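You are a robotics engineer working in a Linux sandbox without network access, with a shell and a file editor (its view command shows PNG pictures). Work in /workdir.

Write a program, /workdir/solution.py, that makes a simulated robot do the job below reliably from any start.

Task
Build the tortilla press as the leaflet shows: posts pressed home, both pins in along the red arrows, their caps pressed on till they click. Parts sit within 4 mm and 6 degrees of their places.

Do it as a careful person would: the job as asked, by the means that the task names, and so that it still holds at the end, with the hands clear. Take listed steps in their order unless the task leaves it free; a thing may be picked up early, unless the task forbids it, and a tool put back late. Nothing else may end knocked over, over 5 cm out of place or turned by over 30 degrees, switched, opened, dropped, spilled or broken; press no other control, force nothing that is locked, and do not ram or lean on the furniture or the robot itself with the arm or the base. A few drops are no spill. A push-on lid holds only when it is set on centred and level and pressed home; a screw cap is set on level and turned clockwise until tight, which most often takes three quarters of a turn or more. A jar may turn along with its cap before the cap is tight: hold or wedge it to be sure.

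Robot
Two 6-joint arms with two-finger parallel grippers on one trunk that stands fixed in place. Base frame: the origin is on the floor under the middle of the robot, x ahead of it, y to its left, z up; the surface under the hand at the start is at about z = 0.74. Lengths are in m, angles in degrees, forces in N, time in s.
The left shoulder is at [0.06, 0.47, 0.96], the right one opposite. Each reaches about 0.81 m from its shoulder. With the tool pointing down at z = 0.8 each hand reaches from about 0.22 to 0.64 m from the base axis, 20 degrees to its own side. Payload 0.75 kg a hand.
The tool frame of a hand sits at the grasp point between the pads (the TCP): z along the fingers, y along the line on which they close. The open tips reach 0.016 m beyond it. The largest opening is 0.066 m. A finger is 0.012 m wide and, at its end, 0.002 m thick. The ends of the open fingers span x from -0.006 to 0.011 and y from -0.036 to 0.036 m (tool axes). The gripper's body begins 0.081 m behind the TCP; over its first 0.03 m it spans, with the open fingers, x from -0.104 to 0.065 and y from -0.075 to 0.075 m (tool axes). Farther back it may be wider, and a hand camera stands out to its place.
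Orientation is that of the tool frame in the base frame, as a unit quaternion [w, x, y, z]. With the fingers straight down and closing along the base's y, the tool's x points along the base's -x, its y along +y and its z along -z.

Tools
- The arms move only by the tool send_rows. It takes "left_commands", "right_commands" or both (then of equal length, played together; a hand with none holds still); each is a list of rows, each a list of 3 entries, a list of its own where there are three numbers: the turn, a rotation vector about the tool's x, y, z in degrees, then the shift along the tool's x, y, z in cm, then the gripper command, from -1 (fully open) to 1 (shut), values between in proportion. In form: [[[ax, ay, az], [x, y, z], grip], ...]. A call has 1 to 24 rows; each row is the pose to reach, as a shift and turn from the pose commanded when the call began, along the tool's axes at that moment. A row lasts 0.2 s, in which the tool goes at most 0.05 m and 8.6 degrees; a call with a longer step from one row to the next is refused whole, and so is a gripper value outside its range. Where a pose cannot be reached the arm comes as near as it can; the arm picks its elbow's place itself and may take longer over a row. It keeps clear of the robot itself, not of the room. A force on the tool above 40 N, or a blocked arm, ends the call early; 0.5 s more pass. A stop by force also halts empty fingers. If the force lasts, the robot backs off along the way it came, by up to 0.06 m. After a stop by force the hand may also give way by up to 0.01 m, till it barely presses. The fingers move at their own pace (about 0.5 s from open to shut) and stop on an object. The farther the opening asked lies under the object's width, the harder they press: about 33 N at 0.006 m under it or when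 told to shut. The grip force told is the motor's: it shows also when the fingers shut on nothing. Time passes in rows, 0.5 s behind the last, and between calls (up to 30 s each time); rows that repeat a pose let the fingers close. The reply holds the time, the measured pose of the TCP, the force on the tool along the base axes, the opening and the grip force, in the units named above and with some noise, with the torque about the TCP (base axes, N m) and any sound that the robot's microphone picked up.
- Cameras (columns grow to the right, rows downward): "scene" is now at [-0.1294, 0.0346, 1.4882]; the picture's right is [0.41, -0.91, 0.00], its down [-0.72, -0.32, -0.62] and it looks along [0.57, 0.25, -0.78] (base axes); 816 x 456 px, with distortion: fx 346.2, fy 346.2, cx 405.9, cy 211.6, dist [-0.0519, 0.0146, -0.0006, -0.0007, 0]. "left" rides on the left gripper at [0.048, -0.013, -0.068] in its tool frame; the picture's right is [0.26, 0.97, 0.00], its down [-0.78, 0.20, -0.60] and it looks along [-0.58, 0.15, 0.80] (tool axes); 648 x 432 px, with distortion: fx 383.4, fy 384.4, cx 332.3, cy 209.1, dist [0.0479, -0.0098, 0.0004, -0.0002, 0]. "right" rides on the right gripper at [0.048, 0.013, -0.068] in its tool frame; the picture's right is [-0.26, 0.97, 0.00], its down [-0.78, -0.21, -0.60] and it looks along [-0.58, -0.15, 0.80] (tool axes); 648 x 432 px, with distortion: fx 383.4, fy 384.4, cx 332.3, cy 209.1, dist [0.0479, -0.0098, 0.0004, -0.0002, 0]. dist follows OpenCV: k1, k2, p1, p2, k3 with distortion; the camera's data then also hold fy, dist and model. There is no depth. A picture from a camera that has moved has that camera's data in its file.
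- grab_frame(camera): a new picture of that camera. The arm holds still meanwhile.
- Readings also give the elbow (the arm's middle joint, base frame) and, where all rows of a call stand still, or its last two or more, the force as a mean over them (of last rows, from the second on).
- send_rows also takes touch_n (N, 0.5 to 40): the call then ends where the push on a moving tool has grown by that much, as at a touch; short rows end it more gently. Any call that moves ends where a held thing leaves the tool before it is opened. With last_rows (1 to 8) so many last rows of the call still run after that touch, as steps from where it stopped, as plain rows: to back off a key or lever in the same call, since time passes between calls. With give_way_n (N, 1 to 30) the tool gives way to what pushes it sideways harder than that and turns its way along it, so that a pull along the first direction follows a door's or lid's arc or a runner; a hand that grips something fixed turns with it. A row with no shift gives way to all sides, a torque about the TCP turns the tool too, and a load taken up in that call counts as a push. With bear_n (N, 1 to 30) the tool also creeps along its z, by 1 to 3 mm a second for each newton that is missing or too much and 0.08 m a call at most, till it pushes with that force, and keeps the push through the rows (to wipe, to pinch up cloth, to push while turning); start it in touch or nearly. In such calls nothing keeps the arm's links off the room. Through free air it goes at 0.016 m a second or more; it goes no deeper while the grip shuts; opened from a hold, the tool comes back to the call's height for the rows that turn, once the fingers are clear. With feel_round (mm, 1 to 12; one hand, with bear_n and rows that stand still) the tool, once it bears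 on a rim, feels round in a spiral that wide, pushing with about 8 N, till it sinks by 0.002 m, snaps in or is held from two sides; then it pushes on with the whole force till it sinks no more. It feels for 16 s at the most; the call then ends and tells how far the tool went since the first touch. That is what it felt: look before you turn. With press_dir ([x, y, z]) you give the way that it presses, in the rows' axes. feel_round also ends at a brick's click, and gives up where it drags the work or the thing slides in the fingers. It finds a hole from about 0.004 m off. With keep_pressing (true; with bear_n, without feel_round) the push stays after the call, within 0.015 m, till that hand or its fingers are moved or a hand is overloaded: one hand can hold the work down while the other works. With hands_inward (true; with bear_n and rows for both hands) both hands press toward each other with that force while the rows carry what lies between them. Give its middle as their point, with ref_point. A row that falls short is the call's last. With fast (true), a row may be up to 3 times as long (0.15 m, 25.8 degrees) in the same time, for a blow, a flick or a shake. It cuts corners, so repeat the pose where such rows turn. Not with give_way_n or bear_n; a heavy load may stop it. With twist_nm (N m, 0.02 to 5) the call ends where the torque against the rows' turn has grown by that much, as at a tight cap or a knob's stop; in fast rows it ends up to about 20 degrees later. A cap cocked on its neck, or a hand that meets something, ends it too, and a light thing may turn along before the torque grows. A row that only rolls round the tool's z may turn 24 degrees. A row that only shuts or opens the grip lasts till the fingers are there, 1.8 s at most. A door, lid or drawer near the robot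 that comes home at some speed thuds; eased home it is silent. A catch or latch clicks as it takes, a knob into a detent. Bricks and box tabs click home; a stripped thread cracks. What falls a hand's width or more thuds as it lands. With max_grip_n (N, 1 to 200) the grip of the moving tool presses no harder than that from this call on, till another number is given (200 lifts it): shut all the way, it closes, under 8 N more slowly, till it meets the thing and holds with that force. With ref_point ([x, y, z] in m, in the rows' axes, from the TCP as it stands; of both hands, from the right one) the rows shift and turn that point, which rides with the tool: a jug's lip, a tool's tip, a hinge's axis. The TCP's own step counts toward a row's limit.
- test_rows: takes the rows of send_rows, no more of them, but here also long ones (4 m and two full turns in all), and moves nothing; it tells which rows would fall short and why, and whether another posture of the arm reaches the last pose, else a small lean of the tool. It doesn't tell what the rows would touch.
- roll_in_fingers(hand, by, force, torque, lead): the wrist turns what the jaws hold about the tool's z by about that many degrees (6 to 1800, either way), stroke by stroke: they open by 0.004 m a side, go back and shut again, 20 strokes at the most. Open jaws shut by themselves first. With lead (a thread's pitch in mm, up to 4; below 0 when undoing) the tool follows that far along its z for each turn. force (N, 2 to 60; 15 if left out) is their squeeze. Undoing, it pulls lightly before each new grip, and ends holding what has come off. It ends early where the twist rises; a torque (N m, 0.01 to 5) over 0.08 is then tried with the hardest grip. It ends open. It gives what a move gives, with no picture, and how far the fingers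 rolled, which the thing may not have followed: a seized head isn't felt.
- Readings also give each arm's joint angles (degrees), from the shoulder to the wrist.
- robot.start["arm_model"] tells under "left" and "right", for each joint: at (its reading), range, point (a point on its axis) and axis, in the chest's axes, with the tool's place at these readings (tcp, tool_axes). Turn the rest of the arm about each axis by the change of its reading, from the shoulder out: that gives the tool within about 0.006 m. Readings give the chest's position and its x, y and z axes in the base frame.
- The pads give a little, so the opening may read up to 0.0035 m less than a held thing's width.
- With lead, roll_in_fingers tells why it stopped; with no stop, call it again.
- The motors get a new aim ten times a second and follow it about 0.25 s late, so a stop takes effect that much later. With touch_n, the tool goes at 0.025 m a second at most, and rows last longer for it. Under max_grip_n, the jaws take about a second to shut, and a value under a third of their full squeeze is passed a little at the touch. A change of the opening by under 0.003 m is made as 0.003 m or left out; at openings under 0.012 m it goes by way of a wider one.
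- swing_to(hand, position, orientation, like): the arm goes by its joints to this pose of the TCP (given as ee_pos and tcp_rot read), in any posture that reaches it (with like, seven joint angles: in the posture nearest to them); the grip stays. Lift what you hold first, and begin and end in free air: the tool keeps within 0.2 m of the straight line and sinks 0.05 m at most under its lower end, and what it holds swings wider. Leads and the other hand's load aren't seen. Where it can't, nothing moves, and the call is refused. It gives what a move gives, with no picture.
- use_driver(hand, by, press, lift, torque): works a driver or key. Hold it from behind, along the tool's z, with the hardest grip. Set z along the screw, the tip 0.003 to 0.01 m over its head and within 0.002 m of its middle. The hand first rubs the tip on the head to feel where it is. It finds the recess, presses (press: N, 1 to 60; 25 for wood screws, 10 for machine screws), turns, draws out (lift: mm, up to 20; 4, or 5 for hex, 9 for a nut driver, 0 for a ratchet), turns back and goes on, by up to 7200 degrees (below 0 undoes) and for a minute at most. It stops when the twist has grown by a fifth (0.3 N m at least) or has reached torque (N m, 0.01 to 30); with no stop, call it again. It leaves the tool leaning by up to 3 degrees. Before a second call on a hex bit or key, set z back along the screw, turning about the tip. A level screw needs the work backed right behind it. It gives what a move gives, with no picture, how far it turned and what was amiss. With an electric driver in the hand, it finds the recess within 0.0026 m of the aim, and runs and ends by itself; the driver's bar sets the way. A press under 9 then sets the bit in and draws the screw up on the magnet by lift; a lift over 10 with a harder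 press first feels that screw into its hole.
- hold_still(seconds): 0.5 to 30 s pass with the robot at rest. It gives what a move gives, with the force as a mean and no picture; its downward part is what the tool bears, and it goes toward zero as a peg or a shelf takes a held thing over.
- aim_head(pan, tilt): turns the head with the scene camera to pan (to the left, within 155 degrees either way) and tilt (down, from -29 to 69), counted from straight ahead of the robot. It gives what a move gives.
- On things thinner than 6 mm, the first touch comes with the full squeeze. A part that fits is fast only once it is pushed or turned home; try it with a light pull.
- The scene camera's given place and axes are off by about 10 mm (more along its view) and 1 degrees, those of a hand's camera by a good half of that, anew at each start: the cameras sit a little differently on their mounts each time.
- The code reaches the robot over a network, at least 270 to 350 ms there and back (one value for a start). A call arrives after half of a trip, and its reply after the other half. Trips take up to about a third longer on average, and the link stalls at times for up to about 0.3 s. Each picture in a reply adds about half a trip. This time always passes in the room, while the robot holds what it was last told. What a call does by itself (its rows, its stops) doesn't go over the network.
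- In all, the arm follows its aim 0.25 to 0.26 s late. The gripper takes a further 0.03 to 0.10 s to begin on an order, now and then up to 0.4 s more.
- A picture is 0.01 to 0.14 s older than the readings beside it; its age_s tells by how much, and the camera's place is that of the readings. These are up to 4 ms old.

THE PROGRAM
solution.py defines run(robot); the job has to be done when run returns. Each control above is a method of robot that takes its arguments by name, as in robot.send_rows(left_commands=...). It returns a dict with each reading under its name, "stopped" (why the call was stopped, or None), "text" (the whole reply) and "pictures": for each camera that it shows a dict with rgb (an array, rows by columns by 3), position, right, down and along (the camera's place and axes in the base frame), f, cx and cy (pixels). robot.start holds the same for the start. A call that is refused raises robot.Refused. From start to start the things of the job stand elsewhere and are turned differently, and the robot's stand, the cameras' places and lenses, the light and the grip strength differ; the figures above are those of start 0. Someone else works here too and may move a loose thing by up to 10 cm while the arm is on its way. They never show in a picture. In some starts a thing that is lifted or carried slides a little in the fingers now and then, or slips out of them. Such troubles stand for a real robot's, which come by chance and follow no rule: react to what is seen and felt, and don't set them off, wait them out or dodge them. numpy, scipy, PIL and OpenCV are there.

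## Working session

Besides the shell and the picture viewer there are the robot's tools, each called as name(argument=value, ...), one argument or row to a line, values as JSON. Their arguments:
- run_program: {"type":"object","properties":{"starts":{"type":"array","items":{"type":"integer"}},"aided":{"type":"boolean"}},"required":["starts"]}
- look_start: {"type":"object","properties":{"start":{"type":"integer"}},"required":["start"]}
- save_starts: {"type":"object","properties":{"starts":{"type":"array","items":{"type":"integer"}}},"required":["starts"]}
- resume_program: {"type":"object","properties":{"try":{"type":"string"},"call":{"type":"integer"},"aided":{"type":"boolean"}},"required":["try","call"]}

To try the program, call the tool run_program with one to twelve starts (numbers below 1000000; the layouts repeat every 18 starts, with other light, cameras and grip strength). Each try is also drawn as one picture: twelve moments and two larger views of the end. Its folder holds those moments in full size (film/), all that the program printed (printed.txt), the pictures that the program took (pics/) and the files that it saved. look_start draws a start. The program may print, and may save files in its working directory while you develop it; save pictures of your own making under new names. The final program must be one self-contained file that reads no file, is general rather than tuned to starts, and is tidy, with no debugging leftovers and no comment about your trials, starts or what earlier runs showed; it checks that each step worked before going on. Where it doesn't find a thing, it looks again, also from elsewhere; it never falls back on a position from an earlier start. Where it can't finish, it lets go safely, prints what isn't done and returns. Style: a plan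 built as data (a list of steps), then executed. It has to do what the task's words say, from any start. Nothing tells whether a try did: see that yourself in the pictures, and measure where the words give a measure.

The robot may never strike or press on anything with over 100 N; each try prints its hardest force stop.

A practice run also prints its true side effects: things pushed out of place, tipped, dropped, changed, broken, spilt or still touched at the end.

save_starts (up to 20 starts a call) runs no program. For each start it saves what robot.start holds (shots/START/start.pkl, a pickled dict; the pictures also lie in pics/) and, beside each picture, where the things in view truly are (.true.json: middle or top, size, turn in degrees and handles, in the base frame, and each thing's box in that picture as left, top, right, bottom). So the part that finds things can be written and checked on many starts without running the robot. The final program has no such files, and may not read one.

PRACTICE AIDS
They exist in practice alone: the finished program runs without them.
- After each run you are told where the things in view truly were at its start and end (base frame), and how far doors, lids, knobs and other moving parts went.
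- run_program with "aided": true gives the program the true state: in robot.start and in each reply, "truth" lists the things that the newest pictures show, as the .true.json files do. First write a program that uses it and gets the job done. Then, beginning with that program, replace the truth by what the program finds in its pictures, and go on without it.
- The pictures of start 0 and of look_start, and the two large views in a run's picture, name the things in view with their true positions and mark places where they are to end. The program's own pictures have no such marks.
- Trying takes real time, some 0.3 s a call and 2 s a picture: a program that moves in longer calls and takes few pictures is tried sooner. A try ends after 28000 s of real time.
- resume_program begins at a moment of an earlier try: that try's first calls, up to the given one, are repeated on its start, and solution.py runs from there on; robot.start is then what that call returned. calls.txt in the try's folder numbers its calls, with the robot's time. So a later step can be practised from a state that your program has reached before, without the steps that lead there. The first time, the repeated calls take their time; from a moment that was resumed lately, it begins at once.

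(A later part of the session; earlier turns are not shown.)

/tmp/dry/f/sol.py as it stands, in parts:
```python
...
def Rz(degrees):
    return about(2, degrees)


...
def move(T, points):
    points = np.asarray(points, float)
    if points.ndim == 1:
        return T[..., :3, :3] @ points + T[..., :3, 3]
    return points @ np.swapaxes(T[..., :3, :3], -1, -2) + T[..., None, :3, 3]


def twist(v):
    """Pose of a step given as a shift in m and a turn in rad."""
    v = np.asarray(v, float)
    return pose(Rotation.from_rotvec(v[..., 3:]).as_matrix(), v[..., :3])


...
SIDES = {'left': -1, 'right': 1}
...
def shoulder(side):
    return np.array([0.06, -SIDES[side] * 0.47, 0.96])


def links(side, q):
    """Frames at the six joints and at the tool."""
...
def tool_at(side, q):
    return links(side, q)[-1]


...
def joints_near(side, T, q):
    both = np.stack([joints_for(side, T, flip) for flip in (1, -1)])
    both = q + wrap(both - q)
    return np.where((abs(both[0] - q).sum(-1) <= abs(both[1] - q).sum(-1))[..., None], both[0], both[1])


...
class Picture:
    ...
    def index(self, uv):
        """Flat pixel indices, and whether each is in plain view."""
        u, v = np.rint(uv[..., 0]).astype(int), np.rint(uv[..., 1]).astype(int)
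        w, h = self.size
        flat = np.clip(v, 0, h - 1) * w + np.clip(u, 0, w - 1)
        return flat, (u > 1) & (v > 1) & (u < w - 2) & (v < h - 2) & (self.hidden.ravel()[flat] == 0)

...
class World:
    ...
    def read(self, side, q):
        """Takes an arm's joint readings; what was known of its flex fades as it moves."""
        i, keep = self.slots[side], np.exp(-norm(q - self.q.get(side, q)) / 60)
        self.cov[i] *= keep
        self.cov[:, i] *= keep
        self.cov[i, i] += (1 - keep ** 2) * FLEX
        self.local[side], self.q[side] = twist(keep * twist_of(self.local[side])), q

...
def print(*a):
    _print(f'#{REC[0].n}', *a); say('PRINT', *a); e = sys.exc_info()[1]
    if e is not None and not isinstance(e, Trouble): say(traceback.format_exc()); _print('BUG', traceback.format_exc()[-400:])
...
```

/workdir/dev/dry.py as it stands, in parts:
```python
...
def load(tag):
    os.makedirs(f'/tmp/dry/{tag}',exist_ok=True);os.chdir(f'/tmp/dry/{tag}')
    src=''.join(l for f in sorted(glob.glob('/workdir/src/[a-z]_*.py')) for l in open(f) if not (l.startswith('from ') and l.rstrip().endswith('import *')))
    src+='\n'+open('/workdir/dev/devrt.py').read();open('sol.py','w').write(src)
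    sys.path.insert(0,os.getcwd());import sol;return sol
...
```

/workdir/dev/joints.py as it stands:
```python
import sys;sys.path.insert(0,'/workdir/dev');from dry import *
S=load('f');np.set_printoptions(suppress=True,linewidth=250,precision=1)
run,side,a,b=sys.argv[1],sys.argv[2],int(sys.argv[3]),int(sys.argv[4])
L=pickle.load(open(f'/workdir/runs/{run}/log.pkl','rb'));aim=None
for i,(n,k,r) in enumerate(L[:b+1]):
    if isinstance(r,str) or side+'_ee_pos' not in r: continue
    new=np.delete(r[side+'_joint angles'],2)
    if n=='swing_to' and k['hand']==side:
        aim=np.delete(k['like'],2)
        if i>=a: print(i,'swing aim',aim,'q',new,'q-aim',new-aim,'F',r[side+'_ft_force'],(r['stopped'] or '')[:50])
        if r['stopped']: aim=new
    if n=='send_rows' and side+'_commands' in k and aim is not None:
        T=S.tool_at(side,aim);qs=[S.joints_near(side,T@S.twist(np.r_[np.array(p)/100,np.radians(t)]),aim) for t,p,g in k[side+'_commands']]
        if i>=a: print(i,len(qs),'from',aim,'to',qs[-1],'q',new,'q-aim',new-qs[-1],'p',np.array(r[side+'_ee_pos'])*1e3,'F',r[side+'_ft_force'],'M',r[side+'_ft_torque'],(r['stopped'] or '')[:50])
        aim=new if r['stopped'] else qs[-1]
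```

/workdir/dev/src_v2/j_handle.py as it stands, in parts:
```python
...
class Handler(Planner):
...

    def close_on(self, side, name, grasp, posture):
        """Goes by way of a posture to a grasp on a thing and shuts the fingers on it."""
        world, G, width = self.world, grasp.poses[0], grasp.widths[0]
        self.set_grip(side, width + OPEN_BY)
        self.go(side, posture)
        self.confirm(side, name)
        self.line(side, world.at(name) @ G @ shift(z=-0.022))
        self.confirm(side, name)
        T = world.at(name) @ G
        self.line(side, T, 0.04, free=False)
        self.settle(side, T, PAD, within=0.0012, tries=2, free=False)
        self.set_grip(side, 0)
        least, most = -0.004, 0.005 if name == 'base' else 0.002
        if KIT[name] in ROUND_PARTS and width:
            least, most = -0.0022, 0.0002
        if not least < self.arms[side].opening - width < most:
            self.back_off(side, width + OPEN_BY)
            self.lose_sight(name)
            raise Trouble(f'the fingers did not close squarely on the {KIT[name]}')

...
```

```bash
cd /workdir; for r in 152 154 170 172 188 190 206 208; do echo "== $r"; cat runs/028_start$r/printed.txt | cut -c1-170 | head -12; grep -n "======== [67]" runs/028_start$r/log.txt; done
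```

```text
== 152
#272 plate: the arm did not get to its posture: stopped in row 9 (left hand): the arm was blocked; the commanded pose is now the measured one
#323 plate: a pose is out of reach
#323 plate: a pose is out of reach
#325 plate: the arm did not get to its posture: stopped in row 7 (left hand): the arm was blocked; the commanded pose is now the measured one
#328 plate: the arm was stopped: stopped (left hand): the arm was blocked; the commanded pose is now the measured one
#330 plate: the arm did not get to its posture: stopped in row 9 (left hand): the arm was blocked; the commanded pose is now the measured one
#331 plate: there is no clear way for the arm
#331 clear the left hand: there is no clear way for the arm
#331 clear the left hand: there is no clear way for the arm
#331 clear the left hand: there is no clear way for the arm
#331 clear the left hand: there is no clear way for the arm
#331 clear the left hand: there is no clear way for the arm
655:#258  ======== 6 plate  t=500.8 cpu=50
== 154
#226 second tall post: the tall post lies otherwise than expected
639:#289  ======== 6 plate  t=566.6 cpu=56
810:#361  ======== 7 plate pin  t=709.6 cpu=64
== 170
662:#273  ======== 6 plate  t=512.1 cpu=50
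849:#369  ======== 7 plate pin  t=686.1 cpu=61
== 172
606:#269  ======== 6 plate  t=527.8 cpu=48
778:#335  ======== 7 plate pin  t=659.0 cpu=55
== 188
#59 first short post: the short post slipped out of the right hand
#73 first short post: the short post slipped out of the right hand
#88 first short post: the short post slipped out of the right hand
#315 plate: the arm did not get to its posture: stopped in row 9 (left hand): the arm was blocked; the commanded pose is now the measured one
857:#302  ======== 6 plate  t=601.5 cpu=80
1016:#373  ======== 7 plate pin  t=732.7 cpu=87
== 190
#364 plate: the plate is 0.2 mm short of its place and 2.8 mm aside
632:#291  ======== 6 plate  t=543.9 cpu=51
864:#389  ======== 7 plate pin  t=730.0 cpu=64
== 206
663:#263  ======== 6 plate  t=496.6 cpu=49
817:#347  ======== 7 plate pin  t=654.1 cpu=56
== 208
#377 plate: the plate is 0.4 mm short of its place and 2.2 mm aside
613:#277  ======== 6 plate  t=505.4 cpu=49
876:#401  ======== 7 plate pin  t=729.5 cpu=64
```

```bash
cd /workdir; python3 dev/joints.py 028_start152 left 262 300 | cut -c1-330
```

```text
262 3 from [  0.7 -39.8 120.8  -2.5  98.3  -2.2] to [  0.7 -39.8 120.8  -2.5  98.3  -2.2] q [  0.7 -39.1 120.8  -2.4  98.2  -2.2] q-aim [-0.   0.7  0.   0.1 -0.1 -0. ] p [ 214.5  476.4 1073.8] F [2.1, -0.9, 0.9] M [0.01, -0.13, 0.0] 
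263 swing aim [ 39.8  44.8  61.3 -18.2  57.3  45.4] q [ 39.7  45.3  61.7 -17.9  58.1  45.2] q-aim [-0.1  0.5  0.4  0.3  0.8 -0.2] F [-6.8, 6.3, 0.8] 
265 9 from [ 39.8  44.8  61.3 -18.2  57.3  45.4] to [ 39.6  49.1  61.2 -18.7  53.5  46.4] q [ 39.6  51.   61.1 -18.5  53.9  46.4] q-aim [ 0.   1.9 -0.1  0.2  0.4  0. ] p [554.9 126.5 803.8] F [-1.8, 1.0, -0.4] M [-0.04, -0.09, -0.04] 
267 7 from [ 39.6  49.1  61.2 -18.7  53.5  46.4] to [ 39.1  52.5  58.7 -18.8  52.4  46.1] q [ 39.1  54.5  58.3 -18.5  52.8  45.7] q-aim [-0.   2.  -0.4  0.3  0.4 -0.4] p [563.8 125.5 783.5] F [4.3, -2.9, -1.0] M [0.07, 0.13, 0.08] 
268 5 from [ 39.1  52.5  58.7 -18.8  52.4  46.1] to [ 39.1  52.8  58.1 -18.6  53.1  46. ] q [ 39.1  54.6  58.3 -18.5  53.3  45.9] q-aim [-0.   1.8  0.2  0.1  0.2 -0.1] p [562.2 127.1 781.9] F [3.9, -3.7, -1.8] M [0.12, 0.11, 0.04] 
269 3 from [ 39.1  52.8  58.1 -18.6  53.1  46. ] to [ 39.1  52.8  58.1 -18.6  53.1  46. ] q [ 39.1  54.6  58.4 -18.4  53.2  45.9] q-aim [-0.   1.8  0.3  0.2  0.1 -0.1] p [562.2 126.9 782. ] F [2.6, -2.5, 0.4] M [0.27, -0.18, 0.1] 
270 8 from [ 39.1  52.8  58.1 -18.6  53.1  46. ] to [ 39.1  47.9  56.5 -17.8  58.1  44.2] q [ 39.1  54.5  56.9 -17.3  57.9  44.2] q-aim [-0.   6.6  0.4  0.5 -0.2 -0. ] p [555.9 132.5 786.7] F [1.1, -0.7, -2.8] M [0.05, 0.05, 0.0] stopped in row 8 (left hand): the arm was blocked;
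272 9 from [ 39.1  54.5  56.9 -17.3  57.9  44.2] to [ 32.3  43.8  65.3 -15.2  54.2  36.7] q [ 32.9  50.8  64.7 -14.9  54.2  37.6] q-aim [ 0.6  7.  -0.6  0.3  0.   0.9] p [568.6 190.8 782.5] F [1.5, -0.9, -3.2] M [0.09, 0.11, 0.0] stopped in row 9 (left hand): the arm was blocked;
274 13 from [ 32.9  50.8  64.7 -14.9  54.2  37.6] to [ 28.9  27.1  85.2 -14.1  54.8  47.8] q [ 29.4  29.3  85.5 -14.5  54.6  48.2] q-aim [ 0.5  2.2  0.3 -0.4 -0.2  0.4] p [524.4 254.8 875.2] F [7.8, -5.0, -7.2] M [0.08, 0.09, 0.02] 
275 swing aim [ 28.9  24.9  85.  -14.2  54.8  47.8] q [ 29.   28.4  85.5 -14.   54.7  47.6] q-aim [ 0.1  3.5  0.5  0.2 -0.1 -0.2] F [4.2, -2.9, -7.8] 
276 13 from [ 28.9  24.9  85.  -14.2  54.8  47.8] to [ 21.6  10.1 107.3 -19.2  54.8  61. ] q [ 21.7  13.1 107.5 -18.8  54.7  60.6] q-aim [ 0.1  3.   0.2  0.4 -0.1 -0.4] p [455.4 369.6 894.3] F [7.2, -3.4, -6.5] M [0.09, 0.13, 0.04] 
294 24 from [ 21.6  10.1 107.3 -19.2  54.8  61. ] to [ 48.6  40.   56.7 -19.9  74.5  66.3] q [ 48.4  41.1  57.1 -19.5  75.   66.1] q-aim [-0.2  1.1  0.4  0.4  0.5 -0.2] p [482.7  90.5 916.8] F [-7.6, 7.9, -5.8] M [-0.07, -0.13, -0.06] 
295 12 from [ 48.6  40.   56.7 -19.9  74.5  66.3] to [ 60.9  53.7  33.5 -20.3  83.5  68.8] q [ 60.7  55.   34.  -19.6  83.7  68.6] q-aim [-0.2  1.3  0.5  0.7  0.2 -0.2] p [414.3 -25.1 902. ] F [-4.4, 8.4, -5.4] M [-0.02, 0.05, 0.02] 
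297 9 from [ 60.9  53.7  33.5 -20.3  83.5  68.8] to [ 59.7  60.4  26.4 -16.3  87.   66.6] q [ 59.6  61.6  28.5 -15.8  86.1  66.8] q-aim [-0.1  1.2  2.1  0.5 -0.9  0.2] p [413.5 -24.4 857.7] F [-5.6, 10.0, -5.1] M [-0.17, 0.0, -0.04] 
```

```bash
cd /workdir; ls runs/*/log.pkl | wc -l; ls runs/*/log.pkl | cut -d/ -f2 | cut -d_ -f1 | uniq -c | tr '\n' ' '; cat > dev/lift.py <<'EOF'
import sys;sys.path.insert(0,'/workdir/dev');from dry import *
S=load('f');np.set_printoptions(suppress=True,linewidth=250,precision=1)
out=[]
for f in sorted(glob.glob('/workdir/runs/02[0-9]_*/log.pkl')+glob.glob('/workdir/runs/01[5-9]_*/log.pkl')):
    run=f.split('/')[-2];L=pickle.load(open(f,'rb'))
    txt=open(f.replace('pkl','txt')).read().split('\n')
    held={}
    spans=[];cur=None
    for l in txt:
        if '< hold' in l or '> let_go' in l or 'slipped' in l or '> close_on' in l:
            n=int(l[1:5])
            if '> close_on' in l: w=l.split();what=(w[w.index('close_on')+1],w[w.index('close_on')+2])
            elif '< hold' in l and what[1]=='plate': cur=[what[0],n,10**6];spans.append(cur)
            elif cur and ('slipped' in l or 'let_go '+cur[0] in l): cur[2]=n;cur=None
    for side in S.SIDES:
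        aim=None;prev=None
        for i,(n,k,r) in enumerate(L):
            if isinstance(r,str) or side+'_ee_pos' not in r: continue
            new=np.delete(r[side+'_joint angles'],2);a0=aim;mv=False
            if n=='swing_to' and k['hand']==side: aim=np.delete(k['like'],2);mv=True
            if n=='send_rows' and side+'_commands' in k and aim is not None:
                T=S.tool_at(side,aim);t,p,g=k[side+'_commands'][-1];aim=S.joints_near(side,T@S.twist(np.r_[np.array(p)/100,np.radians(t)]),aim);mv=True
            if mv and a0 is not None and np.isfinite(aim).all():
                out.append((run,side,i,any(s==side and a<i<=b for s,a,b in spans),a0,aim,prev,new,r[side+'_ft_force'],r['stopped'] or ''))
            if mv and (r['stopped'] or not np.isfinite(aim).all()): aim=new
            prev=new
pickle.dump(out,open('/tmp/lift.pkl','wb'));print(len(out),sum(o[3] for o in out))
EOF
python3 dev/lift.py
```

```text
136
      1 003       1 004       3 005       4 006       9 007       9 008       1 009       4 010      12 011      12 012       8 013       1 014       1 015       1 016      12 017      12 018       4 019      12 020       1 021       2 022       6 025      12 026       8 028 24537 1105
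```

```bash
cd /workdir; cat > dev/lift2.py <<'EOF'
import sys;sys.path.insert(0,'/workdir/dev');from dry import *
S=load('f');np.set_printoptions(suppress=True,linewidth=250,precision=1)
out=pickle.load(open('/tmp/lift.pkl','rb'))
def geo(side,q):
    F=S.links(side,q);sh=S.shoulder(side);u=S.move(S.Rz(S.SIDES[side]*q[0]),S.X)
    return np.array([(F[i][:3,3]-sh)@u for i in (2,3,6)])
rows=[]
for run,side,i,held,a0,aim,prev,q,F,st in out:
    if prev is None: continue
    if held and aim[1]<prev[1]-3.5:
        rows.append((geo(side,q)[2],run,side,i,geo(side,prev),geo(side,q),prev,q,q[1]-aim[1],st[:20]))
for r in sorted(rows,key=lambda r:r[0])[-70:]: print(r[1],r[2],r[3],'from',r[4]*1e3,'to',r[5]*1e3,'q2 %.1f->%.1f'%(r[6][1],r[7][1]),'lag %.1f'%r[8],r[9])
print('empty')
rows=[]
for run,side,i,held,a0,aim,prev,q,F,st in out:
    if prev is None: continue
    if not held and aim[1]<prev[1]-3.5 and abs(F[2])<30:
        rows.append((geo(side,q)[2],run,side,i,geo(side,prev),geo(side,q),prev,q,q[1]-aim[1],st[:20]))
for r in sorted(rows,key=lambda r:r[0])[-30:]: print(r[1],r[2],r[3],'from',r[4]*1e3,'to',r[5]*1e3,'q2 %.1f->%.1f'%(r[6][1],r[7][1]),'lag %.1f'%r[8],r[9])
EOF
python3 dev/lift2.py
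```

```text
025_start111 left 322 from [261.4 519.4 462.6] to [250.3 520.2 461.5] q2 47.4->43.6 lag 2.8 
025_start111 left 324 from [250.3 520.2 461.5] to [239.1 516.5 462.6] q2 43.6->40.1 lag 3.4 
020_start93 left 307 from [244.7 491.9 462.5] to [231.3 493.9 463.1] q2 41.8->37.8 lag 2.7 
018_start76 left 268 from [220.1 441.6 472.8] to [199.9 441.1 471.6] q2 34.7->29.5 lag 2.2 
020_start82 left 384 from [243.4 485.2 472.2] to [227.8 486.  472.4] q2 41.4->36.8 lag 2.3 
018_start64 left 327 from [243.4 485.8 473.6] to [228.8 486.5 472.8] q2 41.4->37.1 lag 2.6 
026_start112 left 294 from [220.1 440.9 472.6] to [200.4 441.5 472.9] q2 34.7->29.6 lag 2.3 
028_start208 left 317 from [257.5 511.9 475. ] to [245.3 512.9 474.3] q2 46.0->42.0 lag 2.7 
026_start111 left 315 from [228.8 491.2 461.4] to [219.4 493.4 474.3] q2 37.1->34.5 lag 3.6 
028_start190 left 330 from [258.3 513.6 478.1] to [245.  512.3 476.3] q2 46.3->41.9 lag 2.3 
028_start154 left 328 from [256.  509.  478.2] to [243.4 509.5 476.5] q2 45.5->41.4 lag 2.6 
018_start76 left 270 from [199.9 441.1 471.6] to [173.8 434.1 476.6] q2 29.5->23.3 lag 3.4 
020_start81 left 256 from [227.4 459.5 478.3] to [211.  460.9 477. ] q2 36.7->32.3 lag 2.7 
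020_start89 left 422 from [213.3 427.3 477.4] to [192.2 428.2 478.3] q2 32.9->27.6 lag 2.4 
028_start172 left 308 from [258.3 514.1 479.4] to [246.  514.2 478.5] q2 46.3->42.2 lag 2.6 
018_start66 left 231 from [220.9 447.6 478.6] to [202.8 448.8 478.8] q2 34.9->30.2 lag 2.6 
026_start102 left 248 from [220.9 447.3 479. ] to [202.4 448.1 479.5] q2 34.9->30.1 lag 2.5 
018_start64 left 329 from [228.8 486.5 472.8] to [203.2 474.8 479.8] q2 37.1->30.3 lag 3.5 
020_start77 left 375 from [168.5 396.6 418.9] to [166.2 432.8 481. ] q2 22.1->21.6 lag 3.5 
020_start93 left 309 from [231.3 493.9 463.1] to [193.8 478.8 481.1] q2 37.8->28.0 lag 3.7 
020_start82 left 386 from [227.8 486.  472.4] to [181.2 464.8 482.7] q2 36.8->25.0 lag 3.7 
020_start89 left 424 from [192.2 428.2 478.3] to [169.3 421.5 482.9] q2 27.6->22.3 lag 3.3 
028_start208 left 319 from [245.3 512.9 474.3] to [222.  503.7 483.3] q2 42.0->35.2 lag 3.7 
018_start63 left 290 from [229.9 466.  485. ] to [212.6 465.9 483.7] q2 37.4->32.7 lag 2.4 
028_start188 left 318 from [170.2 448.2 486.7] to [168.5 447.2 486.3] q2 22.5->22.1 lag 3.4 
028_start154 left 330 from [243.4 509.5 476.5] to [221.2 502.2 486.6] q2 41.4->35.0 lag 3.5 
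028_start188 left 317 from [272.6 543.4 576.1] to [170.2 448.2 486.7] q2 51.7->22.5 lag 1.8 
020_start81 left 258 from [211.  460.9 477. ] to [175.1 444.  488.8] q2 32.3->23.6 lag 3.4 
018_start66 left 233 from [202.8 448.8 478.8] to [164.  431.3 489.1] q2 30.2->21.1 lag 3.3 
028_start172 left 310 from [246.  514.2 478.5] to [220.9 504.8 489.8] q2 42.2->34.9 lag 3.9 
026_start112 left 296 from [200.4 441.5 472.9] to [156.7 424.9 495.5] q2 29.6->19.5 lag 3.4 
028_start190 left 332 from [245.  512.3 476.3] to [228.5 508.9 497.6] q2 41.9->37.0 lag 3.5 
020_start96 left 315 from [228.8 464.6 499.4] to [212.2 465.2 498.2] q2 37.1->32.6 lag 2.6 
020_start96 left 317 from [212.2 465.2 498.2] to [192.2 456.8 501.3] q2 32.6->27.6 lag 3.7 
018_start63 left 292 from [212.6 465.9 483.7] to [184.2 451.9 503.5] q2 32.7->25.7 lag 3.5 
026_start105 left 282 from [207.5 459.1 460.3] to [160.4 441.2 506.1] q2 31.4->20.3 lag 3.5 
028_start152 left 274 from [270.4 541.2 579.3] to [199.1 471.5 510.4] q2 50.8->29.3 lag 2.2 
018_start61 left 339 from [229.9 458.7 510.6] to [211.8 459.3 510.5] q2 37.4->32.5 lag 2.5 
028_start152 left 275 from [199.1 471.5 510.4] to [195.5 469.7 511.2] q2 29.3->28.4 lag 3.5 
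020_start79 left 313 from [230.6 459.7 511. ] to [213.7 461.2 511.5] q2 37.6->33.0 lag 2.8 
020_start79 left 315 from [213.7 461.2 511.5] to [189.7 453.8 518.5] q2 33.0->27.0 lag 3.5 
026_start102 left 250 from [202.4 448.1 479.5] to [172.  444.6 523. ] q2 30.1->22.9 lag 3.7 
026_start101 left 267 from [247.2 494.2 549.1] to [233.  494.9 548.7] q2 42.6->38.3 lag 2.8 
026_start119 left 293 from [248.2 495.4 550. ] to [233.4 496.  549.8] q2 42.9->38.4 lag 2.7 
020_start83 left 326 from [246.9 493.6 550. ] to [232.3 493.7 550.4] q2 42.5->38.1 lag 2.8 
025_start101 left 315 from [247.2 494.5 550.7] to [233.  495.2 551.3] q2 42.6->38.3 lag 2.8 
025_start119 left 332 from [247.5 495.1 550.3] to [232.7 495.6 551.4] q2 42.7->38.2 lag 2.7 
025_start119 left 334 from [232.7 495.6 551.4] to [209.9 486.  552.7] q2 38.2->32.0 lag 3.8 
018_start61 left 341 from [211.8 459.3 510.5] to [207.9 485.1 553. ] q2 32.5->31.5 lag 3.9 
025_start101 left 317 from [233.  495.2 551.3] to [212.6 488.5 554.8] q2 38.3->32.7 lag 3.9 
018_start63 left 323 from [251.9 538.4 560.6] to [245.6 530.6 557.3] q2 44.1->42.1 lag 2.8 
025_start108 left 344 from [256.3 544.4 562.2] to [250.3 536.1 560.2] q2 45.6->43.6 lag 2.8 
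026_start101 left 269 from [233.  494.9 548.7] to [200.8 481.8 561.1] q2 38.3->29.7 lag 4.0 
026_start119 left 295 from [233.4 496.  549.8] to [217.9 491.1 565.2] q2 38.4->34.1 lag 4.1 
028_start188 left 315 from [279.3 557.8 597.2] to [272.6 543.4 576.1] q2 54.6->51.7 lag 17.6 stopped in row 9 (le
028_start152 left 272 from [279.1 558.4 598.3] to [270.4 541.2 579.3] q2 54.5->50.8 lag 7.0 stopped in row 9 (le
020_start83 left 328 from [232.3 493.7 550.4] to [209.9 485.  582.3] q2 38.1->32.0 lag 4.0 
028_start188 left 313 from [279.5 555.7 607.6] to [279.3 557.8 597.2] q2 54.7->54.6 lag 6.6 stopped in row 7 (le
028_start152 left 270 from [279.3 555.4 606.3] to [279.1 558.4 598.3] q2 54.6->54.5 lag 6.6 stopped in row 8 (le
020_start98 left 259 from [279.5 555.5 606.7] to [279.1 558.4 598.3] q2 54.7->54.5 lag 6.6 stopped in row 8 (le
028_start206 left 275 from [279.7 555.7 607.2] to [279.5 558.8 598.7] q2 54.8->54.7 lag 6.6 stopped in row 7 (le
028_start170 left 286 from [279.1 555.  607.9] to [278.9 558.2 599.4] q2 54.5->54.4 lag 6.6 stopped in row 8 (le
028_start152 left 325 from [299.  597.6 610.6] to [298.1 598.1 600.5] q2 66.5->65.7 lag 14.6 stopped in row 7 (le
028_start152 left 321 from [299.9 599.9 605.1] to [299.4 599.4 604.9] q2 67.3->66.8 lag 3.1 
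028_start206 left 332 from [287.9 586.8 606.6] to [286.4 582.9 605.1] q2 58.9->58.1 lag 2.8 
028_start152 left 320 from [300.  600.  602.8] to [299.9 599.9 605.1] q2 67.4->67.3 lag 3.7 
028_start152 left 322 from [299.4 599.4 604.9] to [299.2 599.  606.3] q2 66.8->66.6 lag 3.4 
028_start152 left 328 from [297.4 597.3 635.4] to [297.  597.  634.1] q2 65.1->64.8 lag 8.2 stopped (left hand):
028_start152 left 330 from [297.  597.  634.1] to [296.9 596.9 635.3] q2 64.8->64.7 lag 17.7 stopped in row 9 (le
028_start152 left 327 from [298.1 598.1 600.5] to [297.4 597.3 635.4] q2 65.7->65.1 lag 7.2 
empty
028_start170 right 303 from [288.1 560.2 656.9] to [276.6 546.  639.6] q2 59.0->53.4 lag 1.7 
026_start102 right 134 from [265.5 533.5 638.9] to [216.4 507.8 639.7] q2 48.9->33.7 lag 3.0 
028_start170 right 304 from [276.6 546.  639.6] to [272.1 546.6 640.1] q2 53.4->51.5 lag 1.9 
028_start152 right 289 from [286.6 558.9 657. ] to [275.  545.1 640.4] q2 58.2->52.7 lag 1.8 
025_start101 right 351 from [279.1 576.6 650.6] to [267.9 528.2 640.8] q2 54.5->49.8 lag 3.1 
026_start105 right 206 from [278.6 544.7 662.1] to [265.8 527.9 641.2] q2 54.3->49.0 lag 1.7 
028_start152 right 290 from [275.  545.1 640.4] to [271.2 546.5 641.6] q2 52.7->51.1 lag 2.2 
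026_start105 right 207 from [265.8 527.9 641.2] to [259.8 527.5 641.7] q2 49.0->46.8 lag 1.7 
020_start98 right 275 from [287.  559.5 660.1] to [274.8 544.6 642.4] q2 58.4->52.6 lag 1.6 
020_start98 right 276 from [274.8 544.6 642.4] to [270.4 545.3 642.7] q2 52.6->50.8 lag 1.9 
020_start89 right 191 from [290.7 547.5 641.1] to [280.6 548.8 643.4] q2 60.5->55.2 lag 1.9 
026_start95 right 245 from [286.2 551.6 644.4] to [276.6 552.4 644.9] q2 58.0->53.4 lag 2.1 
028_start188 right 331 from [287.3 561.4 663.7] to [275.9 546.3 645.2] q2 58.6->53.1 lag 2.0 
025_start95 right 372 from [285.8 550.5 644.9] to [275.2 550.4 645.4] q2 57.8->52.8 lag 1.7 
020_start77 right 314 from [286.  550.9 645.4] to [275.9 550.6 645.4] q2 57.9->53.1 lag 1.8 
028_start188 right 332 from [275.9 546.3 645.2] to [271.9 547.6 646.1] q2 53.1->51.4 lag 2.1 
018_start59 right 217 from [285.8 551.  645.5] to [276.2 552.1 647.3] q2 57.8->53.2 lag 2.0 
028_start170 right 306 from [272.1 546.6 640.1] to [259.5 541.9 648.3] q2 51.5->46.7 lag 3.3 
020_start90 right 568 from [228.8 505.4 654.4] to [198.7 488.9 648.4] q2 37.1->29.2 lag 2.9 
018_start69 right 687 from [238.5 527.7 647.8] to [215.2 512.2 648.7] q2 39.9->33.4 lag 2.9 
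026_start126 right 588 from [236.4 532.1 652.6] to [220.5 518.7 649.3] q2 39.3->34.8 lag 3.0 
018_start69 right 210 from [286.6 558.5 671.6] to [275.  542.1 650.2] q2 58.2->52.7 lag 1.7 
018_start69 right 211 from [275.  542.1 650.2] to [269.9 542.7 651. ] q2 52.7->50.6 lag 1.8 
018_start66 right 138 from [265.  533.7 639.1] to [222.3 513.3 653. ] q2 48.7->35.3 lag 3.1 
025_start126 right 632 from [250.6 549.8 654.3] to [245.3 539.4 654.6] q2 43.7->42.0 lag 3.3 
018_start64 left 460 from [244.  497.6 635.6] to [240.8 491.  658.8] q2 41.6->40.6 lag 3.1 
025_start126 right 638 from [244.4 538.3 654.7] to [221.6 520.9 659.2] q2 41.7->35.1 lag 3.0 
026_start108 right 614 from [254.  551.3 667.7] to [242.1 541.3 660.4] q2 44.8->41.0 lag 3.2 
020_start88 right 295 from [279.9 544.1 686.7] to [265.5 523.7 664.1] q2 54.9->48.9 lag 1.7 
020_start88 right 296 from [265.5 523.7 664.1] to [259.5 524.9 666.2] q2 48.9->46.7 lag 1.7 
```

```bash
cd /workdir; python3 - <<'EOF'
import re
s=open('dev/lift.py').read()
s=s.replace("T=S.tool_at(side,aim);t,p,g=k[side+'_commands'][-1];aim=S.joints_near(side,T@S.twist(np.r_[np.array(p)/100,np.radians(t)]),aim);mv=True",
"T=S.tool_at(side,aim);qs=np.array([S.joints_near(side,T@S.twist(np.r_[np.array(p)/100,np.radians(t)]),aim) for t,p,g in k[side+'_commands'][-4:]]);aim=qs[-1];top=qs[:,1].min();mv=True")
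s=s.replace("aim=np.delete(k['like'],2);mv=True","aim=np.delete(k['like'],2);top=aim[1];mv=True")
s=s.replace("r['stopped'] or ''))","r['stopped'] or '',top))")
open('dev/lift.py','w').write(s)
EOF
python3 dev/lift.py; cat > dev/lift2.py <<'EOF'
import sys;sys.path.insert(0,'/workdir/dev');from dry import *
S=load('f');np.set_printoptions(suppress=True,linewidth=250,precision=1)
out=pickle.load(open('/tmp/lift.pkl','rb'))
def geo(side,q):
    F=S.links(side,q);sh=S.shoulder(side);u=S.move(S.Rz(S.SIDES[side]*q[0]),S.X)
    return np.array([(F[i][:3,3]-sh)@u for i in (2,3,6)])
tau=lambda side,q:geo(side,q)@(8.6,7.75,7.65)
rows=[]
for run,side,i,held,a0,aim,prev,q,F,st,top in out:
    if prev is None: continue
    if held and top<prev[1]-3.2 and tau(side,q)>10.1:
        rows.append((tau(side,q),run,side,i,geo(side,prev),geo(side,q),prev,q,q[1]-top,st[:20],S.tool_at(side,q)[2,3],F[2]))
for r in sorted(rows,key=lambda r:r[0]): print('%.2f'%r[0],r[1],r[2],r[3],'q2 %.1f->%.1f'%(r[6][1],r[7][1]),'lag %.1f'%r[8],'z %.3f Fz %.1f'%r[10:12],r[9])
import collections
m=collections.defaultdict(list)
for run,side,i,held,a0,aim,prev,q,F,st,top in out:
    if held: m[run,side].append(tau(side,q))
print(' '.join(f'{int(k[0].split("start")[1])%18}{k[1][0]}:{v[0]:.1f}/{v[-1]:.1f}' for k,v in sorted(m.items(),key=lambda kv:int(kv[0][0].split("start")[1])%18)))
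EOF
python3 dev/lift2.py
```

```text
24537 1105
10.37 025_start95 left 450 q2 42.4->42.4 lag 4.0 z 0.839 Fz -7.2 
10.38 018_start59 left 297 q2 42.4->42.3 lag 3.8 z 0.844 Fz -5.9 
10.38 018_start59 left 303 q2 42.6->42.3 lag 4.0 z 0.842 Fz -4.9 
10.38 018_start59 left 292 q2 42.8->42.6 lag 4.0 z 0.841 Fz -7.9 
10.39 018_start59 left 294 q2 42.6->42.4 lag 3.7 z 0.843 Fz -5.1 
10.40 018_start59 left 293 q2 42.6->42.6 lag 3.9 z 0.842 Fz -5.8 
10.43 018_start59 left 286 q2 42.8->42.8 lag 3.8 z 0.846 Fz -5.0 
10.48 018_start63 left 324 q2 42.1->42.1 lag 4.0 z 0.852 Fz -5.8 
10.49 018_start63 left 325 q2 42.1->42.1 lag 4.0 z 0.852 Fz -5.4 
10.49 018_start63 left 323 q2 44.1->42.1 lag 4.2 z 0.852 Fz -5.7 
10.49 026_start95 left 322 q2 43.4->43.3 lag 4.1 z 0.841 Fz -5.6 
10.56 020_start92 left 332 q2 42.4->42.2 lag 4.0 z 0.845 Fz -4.4 
10.59 025_start108 left 348 q2 43.5->43.5 lag 4.0 z 0.850 Fz -5.6 
10.59 025_start108 left 349 q2 43.5->43.4 lag 3.9 z 0.851 Fz -4.6 
10.59 025_start108 left 345 q2 43.6->43.6 lag 4.0 z 0.848 Fz -5.6 
10.59 025_start108 left 344 q2 45.6->43.6 lag 4.0 z 0.849 Fz -6.2 
10.60 018_start56 left 397 q2 44.6->44.5 lag 3.7 z 0.820 Fz -6.5 
10.60 025_start108 left 347 q2 43.5->43.5 lag 3.9 z 0.851 Fz -4.7 
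10.61 025_start108 left 346 q2 43.6->43.5 lag 3.9 z 0.851 Fz -5.8 
10.63 018_start63 left 319 q2 44.2->44.2 lag 4.2 z 0.846 Fz -6.0 
10.72 025_start108 left 340 q2 45.7->45.6 lag 4.1 z 0.846 Fz -5.1 
10.77 026_start104 left 322 q2 46.8->46.6 lag 4.0 z 0.839 Fz -6.6 
10.86 018_start68 left 325 q2 47.2->47.1 lag 3.8 z 0.843 Fz -6.2 
10.89 018_start66 left 258 q2 47.3->47.2 lag 4.1 z 0.838 Fz -6.2 
10.89 018_start68 left 331 q2 47.6->47.5 lag 4.2 z 0.840 Fz -6.3 
10.92 025_start119 left 344 q2 47.9->47.9 lag 4.0 z 0.844 Fz -6.9 
10.92 018_start68 left 353 q2 48.8->48.8 lag 3.5 z 0.830 Fz -7.1 
10.92 025_start119 left 345 q2 47.9->47.8 lag 3.9 z 0.846 Fz -6.3 
10.95 028_start152 left 272 q2 54.5->50.8 lag 7.0 z 0.782 Fz -3.2 stopped in row 9 (le
10.96 026_start109 left 268 q2 48.7->48.7 lag 3.8 z 0.842 Fz -6.3 
10.96 025_start119 left 352 q2 48.4->48.4 lag 4.3 z 0.841 Fz -8.0 
10.96 028_start188 left 315 q2 54.6->51.7 lag 17.6 z 0.780 Fz -0.6 stopped in row 9 (le
10.97 026_start111 left 363 q2 49.6->49.6 lag 3.9 z 0.821 Fz -3.6 
10.98 018_start68 left 343 q2 48.6->48.6 lag 4.1 z 0.845 Fz -4.7 
11.00 025_start101 left 332 q2 48.9->48.9 lag 4.2 z 0.841 Fz -7.2 
11.00 018_start67 left 362 q2 50.5->50.4 lag 4.1 z 0.838 Fz -4.6 
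11.01 018_start61 left 361 q2 47.7->47.8 lag 3.6 z 0.834 Fz -5.9 
11.01 025_start101 left 331 q2 49.0->48.9 lag 4.1 z 0.842 Fz -7.0 
11.02 025_start101 left 330 q2 49.0->49.0 lag 4.1 z 0.841 Fz -6.7 
11.02 025_start101 left 329 q2 49.1->49.0 lag 4.1 z 0.842 Fz -6.5 
11.02 025_start101 left 328 q2 49.1->49.1 lag 4.1 z 0.841 Fz -5.9 
11.03 025_start119 left 369 q2 49.2->49.6 lag 3.9 z 0.836 Fz -6.2 
11.03 025_start101 left 327 q2 49.2->49.1 lag 4.0 z 0.843 Fz -5.3 
11.03 028_start208 left 349 q2 48.9->48.8 lag 4.3 z 0.837 Fz -7.6 
11.03 025_start119 left 365 q2 49.2->49.2 lag 4.0 z 0.849 Fz -4.8 
11.03 028_start208 left 351 q2 48.7->48.7 lag 4.1 z 0.839 Fz -6.1 
11.03 018_start73 left 350 q2 51.3->51.3 lag 3.7 z 0.816 Fz -5.6 
11.04 028_start208 left 352 q2 48.7->48.6 lag 4.1 z 0.841 Fz -5.4 
11.04 025_start101 left 350 q2 49.5->49.4 lag 4.4 z 0.841 Fz -5.9 
11.04 025_start101 left 355 q2 49.3->49.3 lag 4.2 z 0.845 Fz -6.6 
11.04 028_start208 left 350 q2 48.8->48.7 lag 4.1 z 0.840 Fz -5.9 
11.05 025_start101 left 354 q2 49.4->49.3 lag 4.3 z 0.844 Fz -4.9 
11.05 025_start101 left 363 q2 49.2->49.7 lag 3.9 z 0.835 Fz -6.3 
11.05 026_start101 left 287 q2 49.4->49.3 lag 4.2 z 0.842 Fz -6.1 
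11.06 018_start67 left 370 q2 51.3->51.3 lag 3.8 z 0.841 Fz -4.7 
11.06 028_start208 left 345 q2 49.0->48.9 lag 4.2 z 0.837 Fz -6.0 
11.08 026_start101 left 300 q2 49.5->50.4 lag 4.1 z 0.833 Fz -5.3 
11.08 026_start119 left 306 q2 49.9->49.8 lag 3.8 z 0.843 Fz -6.9 
11.08 026_start119 left 308 q2 49.8->49.7 lag 3.8 z 0.844 Fz -4.4 
11.09 026_start119 left 307 q2 49.8->49.8 lag 3.9 z 0.843 Fz -4.5 
11.09 026_start119 left 305 q2 49.9->49.9 lag 3.9 z 0.843 Fz -5.0 
11.11 026_start119 left 318 q2 50.6->50.5 lag 4.5 z 0.840 Fz -5.5 
11.11 026_start119 left 321 q2 50.4->50.3 lag 4.1 z 0.842 Fz -6.9 
11.11 026_start119 left 320 q2 50.4->50.4 lag 4.1 z 0.843 Fz -6.5 
11.12 026_start119 left 322 q2 50.3->50.3 lag 4.2 z 0.844 Fz -5.4 
11.12 020_start79 left 335 q2 48.6->48.8 lag 3.5 z 0.840 Fz -5.0 
11.13 026_start119 left 319 q2 50.5->50.4 lag 4.2 z 0.843 Fz -5.9 
11.13 026_start119 left 326 q2 50.3->51.0 lag 4.3 z 0.832 Fz -5.4 
11.13 020_start89 left 458 q2 49.3->49.2 lag 4.1 z 0.839 Fz -6.3 
11.13 020_start79 left 332 q2 48.6->48.6 lag 4.0 z 0.850 Fz -5.5 
11.14 026_start119 left 314 q2 50.6->50.6 lag 4.2 z 0.840 Fz -6.4 
11.14 020_start79 left 331 q2 48.7->48.6 lag 4.2 z 0.850 Fz -5.0 
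11.14 020_start89 left 457 q2 49.4->49.3 lag 4.0 z 0.840 Fz -4.8 
11.14 020_start79 left 338 q2 48.8->48.8 lag 4.4 z 0.845 Fz -5.1 
11.15 020_start89 left 459 q2 49.2->49.1 lag 4.1 z 0.843 Fz -4.8 
11.15 020_start89 left 456 q2 49.6->49.4 lag 3.9 z 0.842 Fz -7.3 
11.16 020_start89 left 460 q2 49.1->49.1 lag 4.1 z 0.845 Fz -5.5 
11.17 020_start79 left 368 q2 49.5->49.4 lag 4.6 z 0.849 Fz -6.9 
11.17 020_start89 left 441 q2 49.4->49.4 lag 3.5 z 0.839 Fz -3.6 
11.18 020_start79 left 362 q2 49.5->49.6 lag 3.9 z 0.842 Fz -4.8 
11.18 020_start79 left 361 q2 49.5->49.5 lag 4.6 z 0.848 Fz -5.3 
11.18 020_start79 left 358 q2 49.7->49.6 lag 4.5 z 0.847 Fz -6.6 
11.18 020_start79 left 350 q2 50.0->50.0 lag 4.7 z 0.841 Fz -8.4 
11.18 020_start82 left 407 q2 51.3->51.0 lag 3.4 z 0.834 Fz -5.5 
11.18 020_start89 left 444 q2 49.4->49.2 lag 4.3 z 0.844 Fz -6.1 
11.18 020_start79 left 359 q2 49.6->49.6 lag 4.6 z 0.847 Fz -4.6 
11.19 020_start79 left 365 q2 49.6->49.5 lag 4.9 z 0.848 Fz -5.3 
11.19 020_start79 left 360 q2 49.6->49.5 lag 4.6 z 0.849 Fz -4.4 
11.19 020_start79 left 373 q2 49.4->49.6 lag 3.9 z 0.843 Fz -3.4 
11.19 020_start79 left 354 q2 49.8->49.8 lag 4.5 z 0.846 Fz -6.5 
11.19 020_start79 left 355 q2 49.8->49.7 lag 4.5 z 0.847 Fz -6.8 
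11.20 020_start79 left 353 q2 49.9->49.8 lag 4.5 z 0.848 Fz -5.6 
11.20 020_start79 left 376 q2 49.6->49.6 lag 4.9 z 0.845 Fz -5.5 
11.20 020_start79 left 351 q2 50.0->49.9 lag 4.5 z 0.844 Fz -5.9 
11.20 020_start79 left 352 q2 49.9->49.9 lag 4.6 z 0.846 Fz -5.2 
11.27 020_start98 left 319 q2 52.3->52.6 lag 3.6 z 0.834 Fz -4.8 
11.27 018_start64 left 355 q2 51.0->50.9 lag 3.4 z 0.837 Fz -4.6 
11.27 020_start79 left 391 q2 50.4->51.6 lag 4.6 z 0.836 Fz -4.8 
11.28 018_start64 left 347 q2 51.2->51.1 lag 4.4 z 0.840 Fz -7.1 
11.28 018_start64 left 362 q2 50.9->50.8 lag 4.1 z 0.843 Fz -5.7 
11.28 018_start64 left 364 q2 50.8->51.4 lag 3.9 z 0.832 Fz -5.8 
11.29 018_start64 left 358 q2 50.9->50.9 lag 4.5 z 0.841 Fz -7.0 
11.29 028_start188 left 313 q2 54.7->54.6 lag 8.0 z 0.784 Fz -2.8 stopped in row 7 (le
11.30 018_start64 left 348 q2 51.1->51.0 lag 4.2 z 0.843 Fz -6.2 
11.30 028_start152 left 270 q2 54.6->54.5 lag 8.0 z 0.787 Fz -2.8 stopped in row 8 (le
11.30 020_start98 left 259 q2 54.7->54.5 lag 7.9 z 0.787 Fz -2.1 stopped in row 8 (le
11.31 028_start170 left 286 q2 54.5->54.4 lag 8.0 z 0.787 Fz -4.0 stopped in row 8 (le
11.31 028_start206 left 275 q2 54.8->54.7 lag 8.0 z 0.786 Fz -2.7 stopped in row 7 (le
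11.34 028_start170 left 339 q2 53.5->53.4 lag 4.0 z 0.844 Fz -5.8 
11.35 028_start170 left 342 q2 53.4->53.4 lag 4.1 z 0.845 Fz -6.7 
11.36 028_start170 left 346 q2 54.1->54.1 lag 4.4 z 0.836 Fz -6.5 
11.41 028_start170 left 354 q2 55.1->55.2 lag 3.6 z 0.833 Fz -5.2 
11.61 028_start206 left 332 q2 58.9->58.1 lag 4.2 z 0.832 Fz -6.2 
11.63 018_start76 left 279 q2 58.7->58.6 lag 4.4 z 0.840 Fz -8.8 
11.63 018_start76 left 281 q2 58.5->58.5 lag 4.3 z 0.844 Fz -6.0 
11.64 018_start76 left 291 q2 58.6->58.8 lag 4.0 z 0.835 Fz -5.8 
11.64 018_start76 left 280 q2 58.6->58.5 lag 4.2 z 0.842 Fz -4.7 
11.65 018_start76 left 297 q2 60.0->59.9 lag 4.3 z 0.815 Fz -5.7 
11.65 018_start76 left 298 q2 59.9->59.8 lag 4.2 z 0.815 Fz -5.7 
11.65 018_start76 left 299 q2 59.8->59.8 lag 4.3 z 0.817 Fz -4.9 
11.65 028_start206 left 339 q2 59.6->59.5 lag 4.1 z 0.818 Fz -5.8 
11.66 026_start112 left 310 q2 58.6->59.0 lag 3.8 z 0.833 Fz -6.0 
11.66 028_start206 left 328 q2 59.0->58.9 lag 4.1 z 0.846 Fz -6.7 
11.66 028_start206 left 327 q2 59.0->59.0 lag 4.2 z 0.845 Fz -4.4 
11.71 028_start188 left 359 q2 61.7->61.5 lag 4.1 z 0.836 Fz -5.8 
11.73 028_start188 left 358 q2 62.0->61.7 lag 3.9 z 0.841 Fz -6.5 
11.74 028_start188 left 355 q2 61.4->61.4 lag 4.0 z 0.848 Fz -5.3 
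11.74 028_start152 left 304 q2 62.6->62.4 lag 4.0 z 0.838 Fz -4.4 
11.74 028_start188 left 360 q2 61.5->61.9 lag 3.7 z 0.834 Fz -4.8 
11.76 028_start152 left 305 q2 62.4->62.4 lag 4.3 z 0.844 Fz -5.0 
11.76 028_start152 left 313 q2 63.3->63.2 lag 4.3 z 0.837 Fz -7.0 
11.76 028_start152 left 312 q2 63.6->63.3 lag 3.9 z 0.837 Fz -6.8 
11.77 028_start152 left 306 q2 62.4->62.5 lag 4.2 z 0.852 Fz -4.8 
11.79 028_start152 left 314 q2 63.2->63.3 lag 4.6 z 0.842 Fz -6.3 
11.79 028_start152 left 325 q2 66.5->65.7 lag 14.6 z 0.833 Fz -2.3 stopped in row 7 (le
11.80 028_start152 left 315 q2 63.3->63.4 lag 4.5 z 0.850 Fz -4.1 
11.84 028_start152 left 319 q2 68.4->67.4 lag 3.9 z 0.822 Fz -6.9 
11.85 028_start152 left 321 q2 67.3->66.8 lag 4.8 z 0.828 Fz -6.3 
11.85 028_start152 left 322 q2 66.8->66.6 lag 5.1 z 0.836 Fz -6.1 
11.86 028_start152 left 320 q2 67.4->67.3 lag 5.2 z 0.826 Fz -8.7 
11.88 028_start152 left 323 q2 66.6->66.5 lag 4.9 z 0.857 Fz -5.2 
12.03 028_start152 left 328 q2 65.1->64.8 lag 8.2 z 0.840 Fz -0.8 stopped (left hand):
12.04 028_start152 left 330 q2 64.8->64.7 lag 17.7 z 0.842 Fz -4.0 stopped in row 9 (le
12.05 028_start152 left 327 q2 65.7->65.1 lag 7.2 z 0.843 Fz -13.3 
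0l:8.0/10.6 0l:8.0/10.6 0l:8.0/10.7 0l:8.1/10.6 0l:8.0/10.7 1l:7.1/11.1 1l:7.1/11.0 2l:7.5/10.6 2l:7.4/10.6 2l:7.5/10.7 3l:9.4/11.0 3l:9.7/11.2 3l:9.3/10.9 4l:8.7/11.7 4l:8.8/11.7 5l:7.8/10.5 5l:7.7/10.4 5l:7.8/10.5 5l:7.7/10.6 6l:9.2/10.4 7l:9.3/11.0 7l:9.3/11.3 8l:11.3/11.3 8l:11.3/12.0 8l:11.3/11.5 8l:11.3/11.8 8l:11.3/11.6 9l:9.1/10.5 9l:9.0/10.9 10l:9.4/11.3 10l:9.3/11.2 10l:9.7/11.1 10l:9.8/11.2 10l:9.7/11.3 10l:9.7/11.1 11l:10.0/11.1 11l:10.1/11.1 11l:10.1/11.0 11l:10.0/11.1 11l:10.1/11.1 12l:8.9/11.0 12l:8.9/10.9 13l:6.8/11.1 13l:6.8/11.0 14l:6.6/11.0 14l:6.6/10.8 15l:8.9/10.5 15l:8.9/10.6 16l:7.7/10.1 17l:8.6/11.2
```

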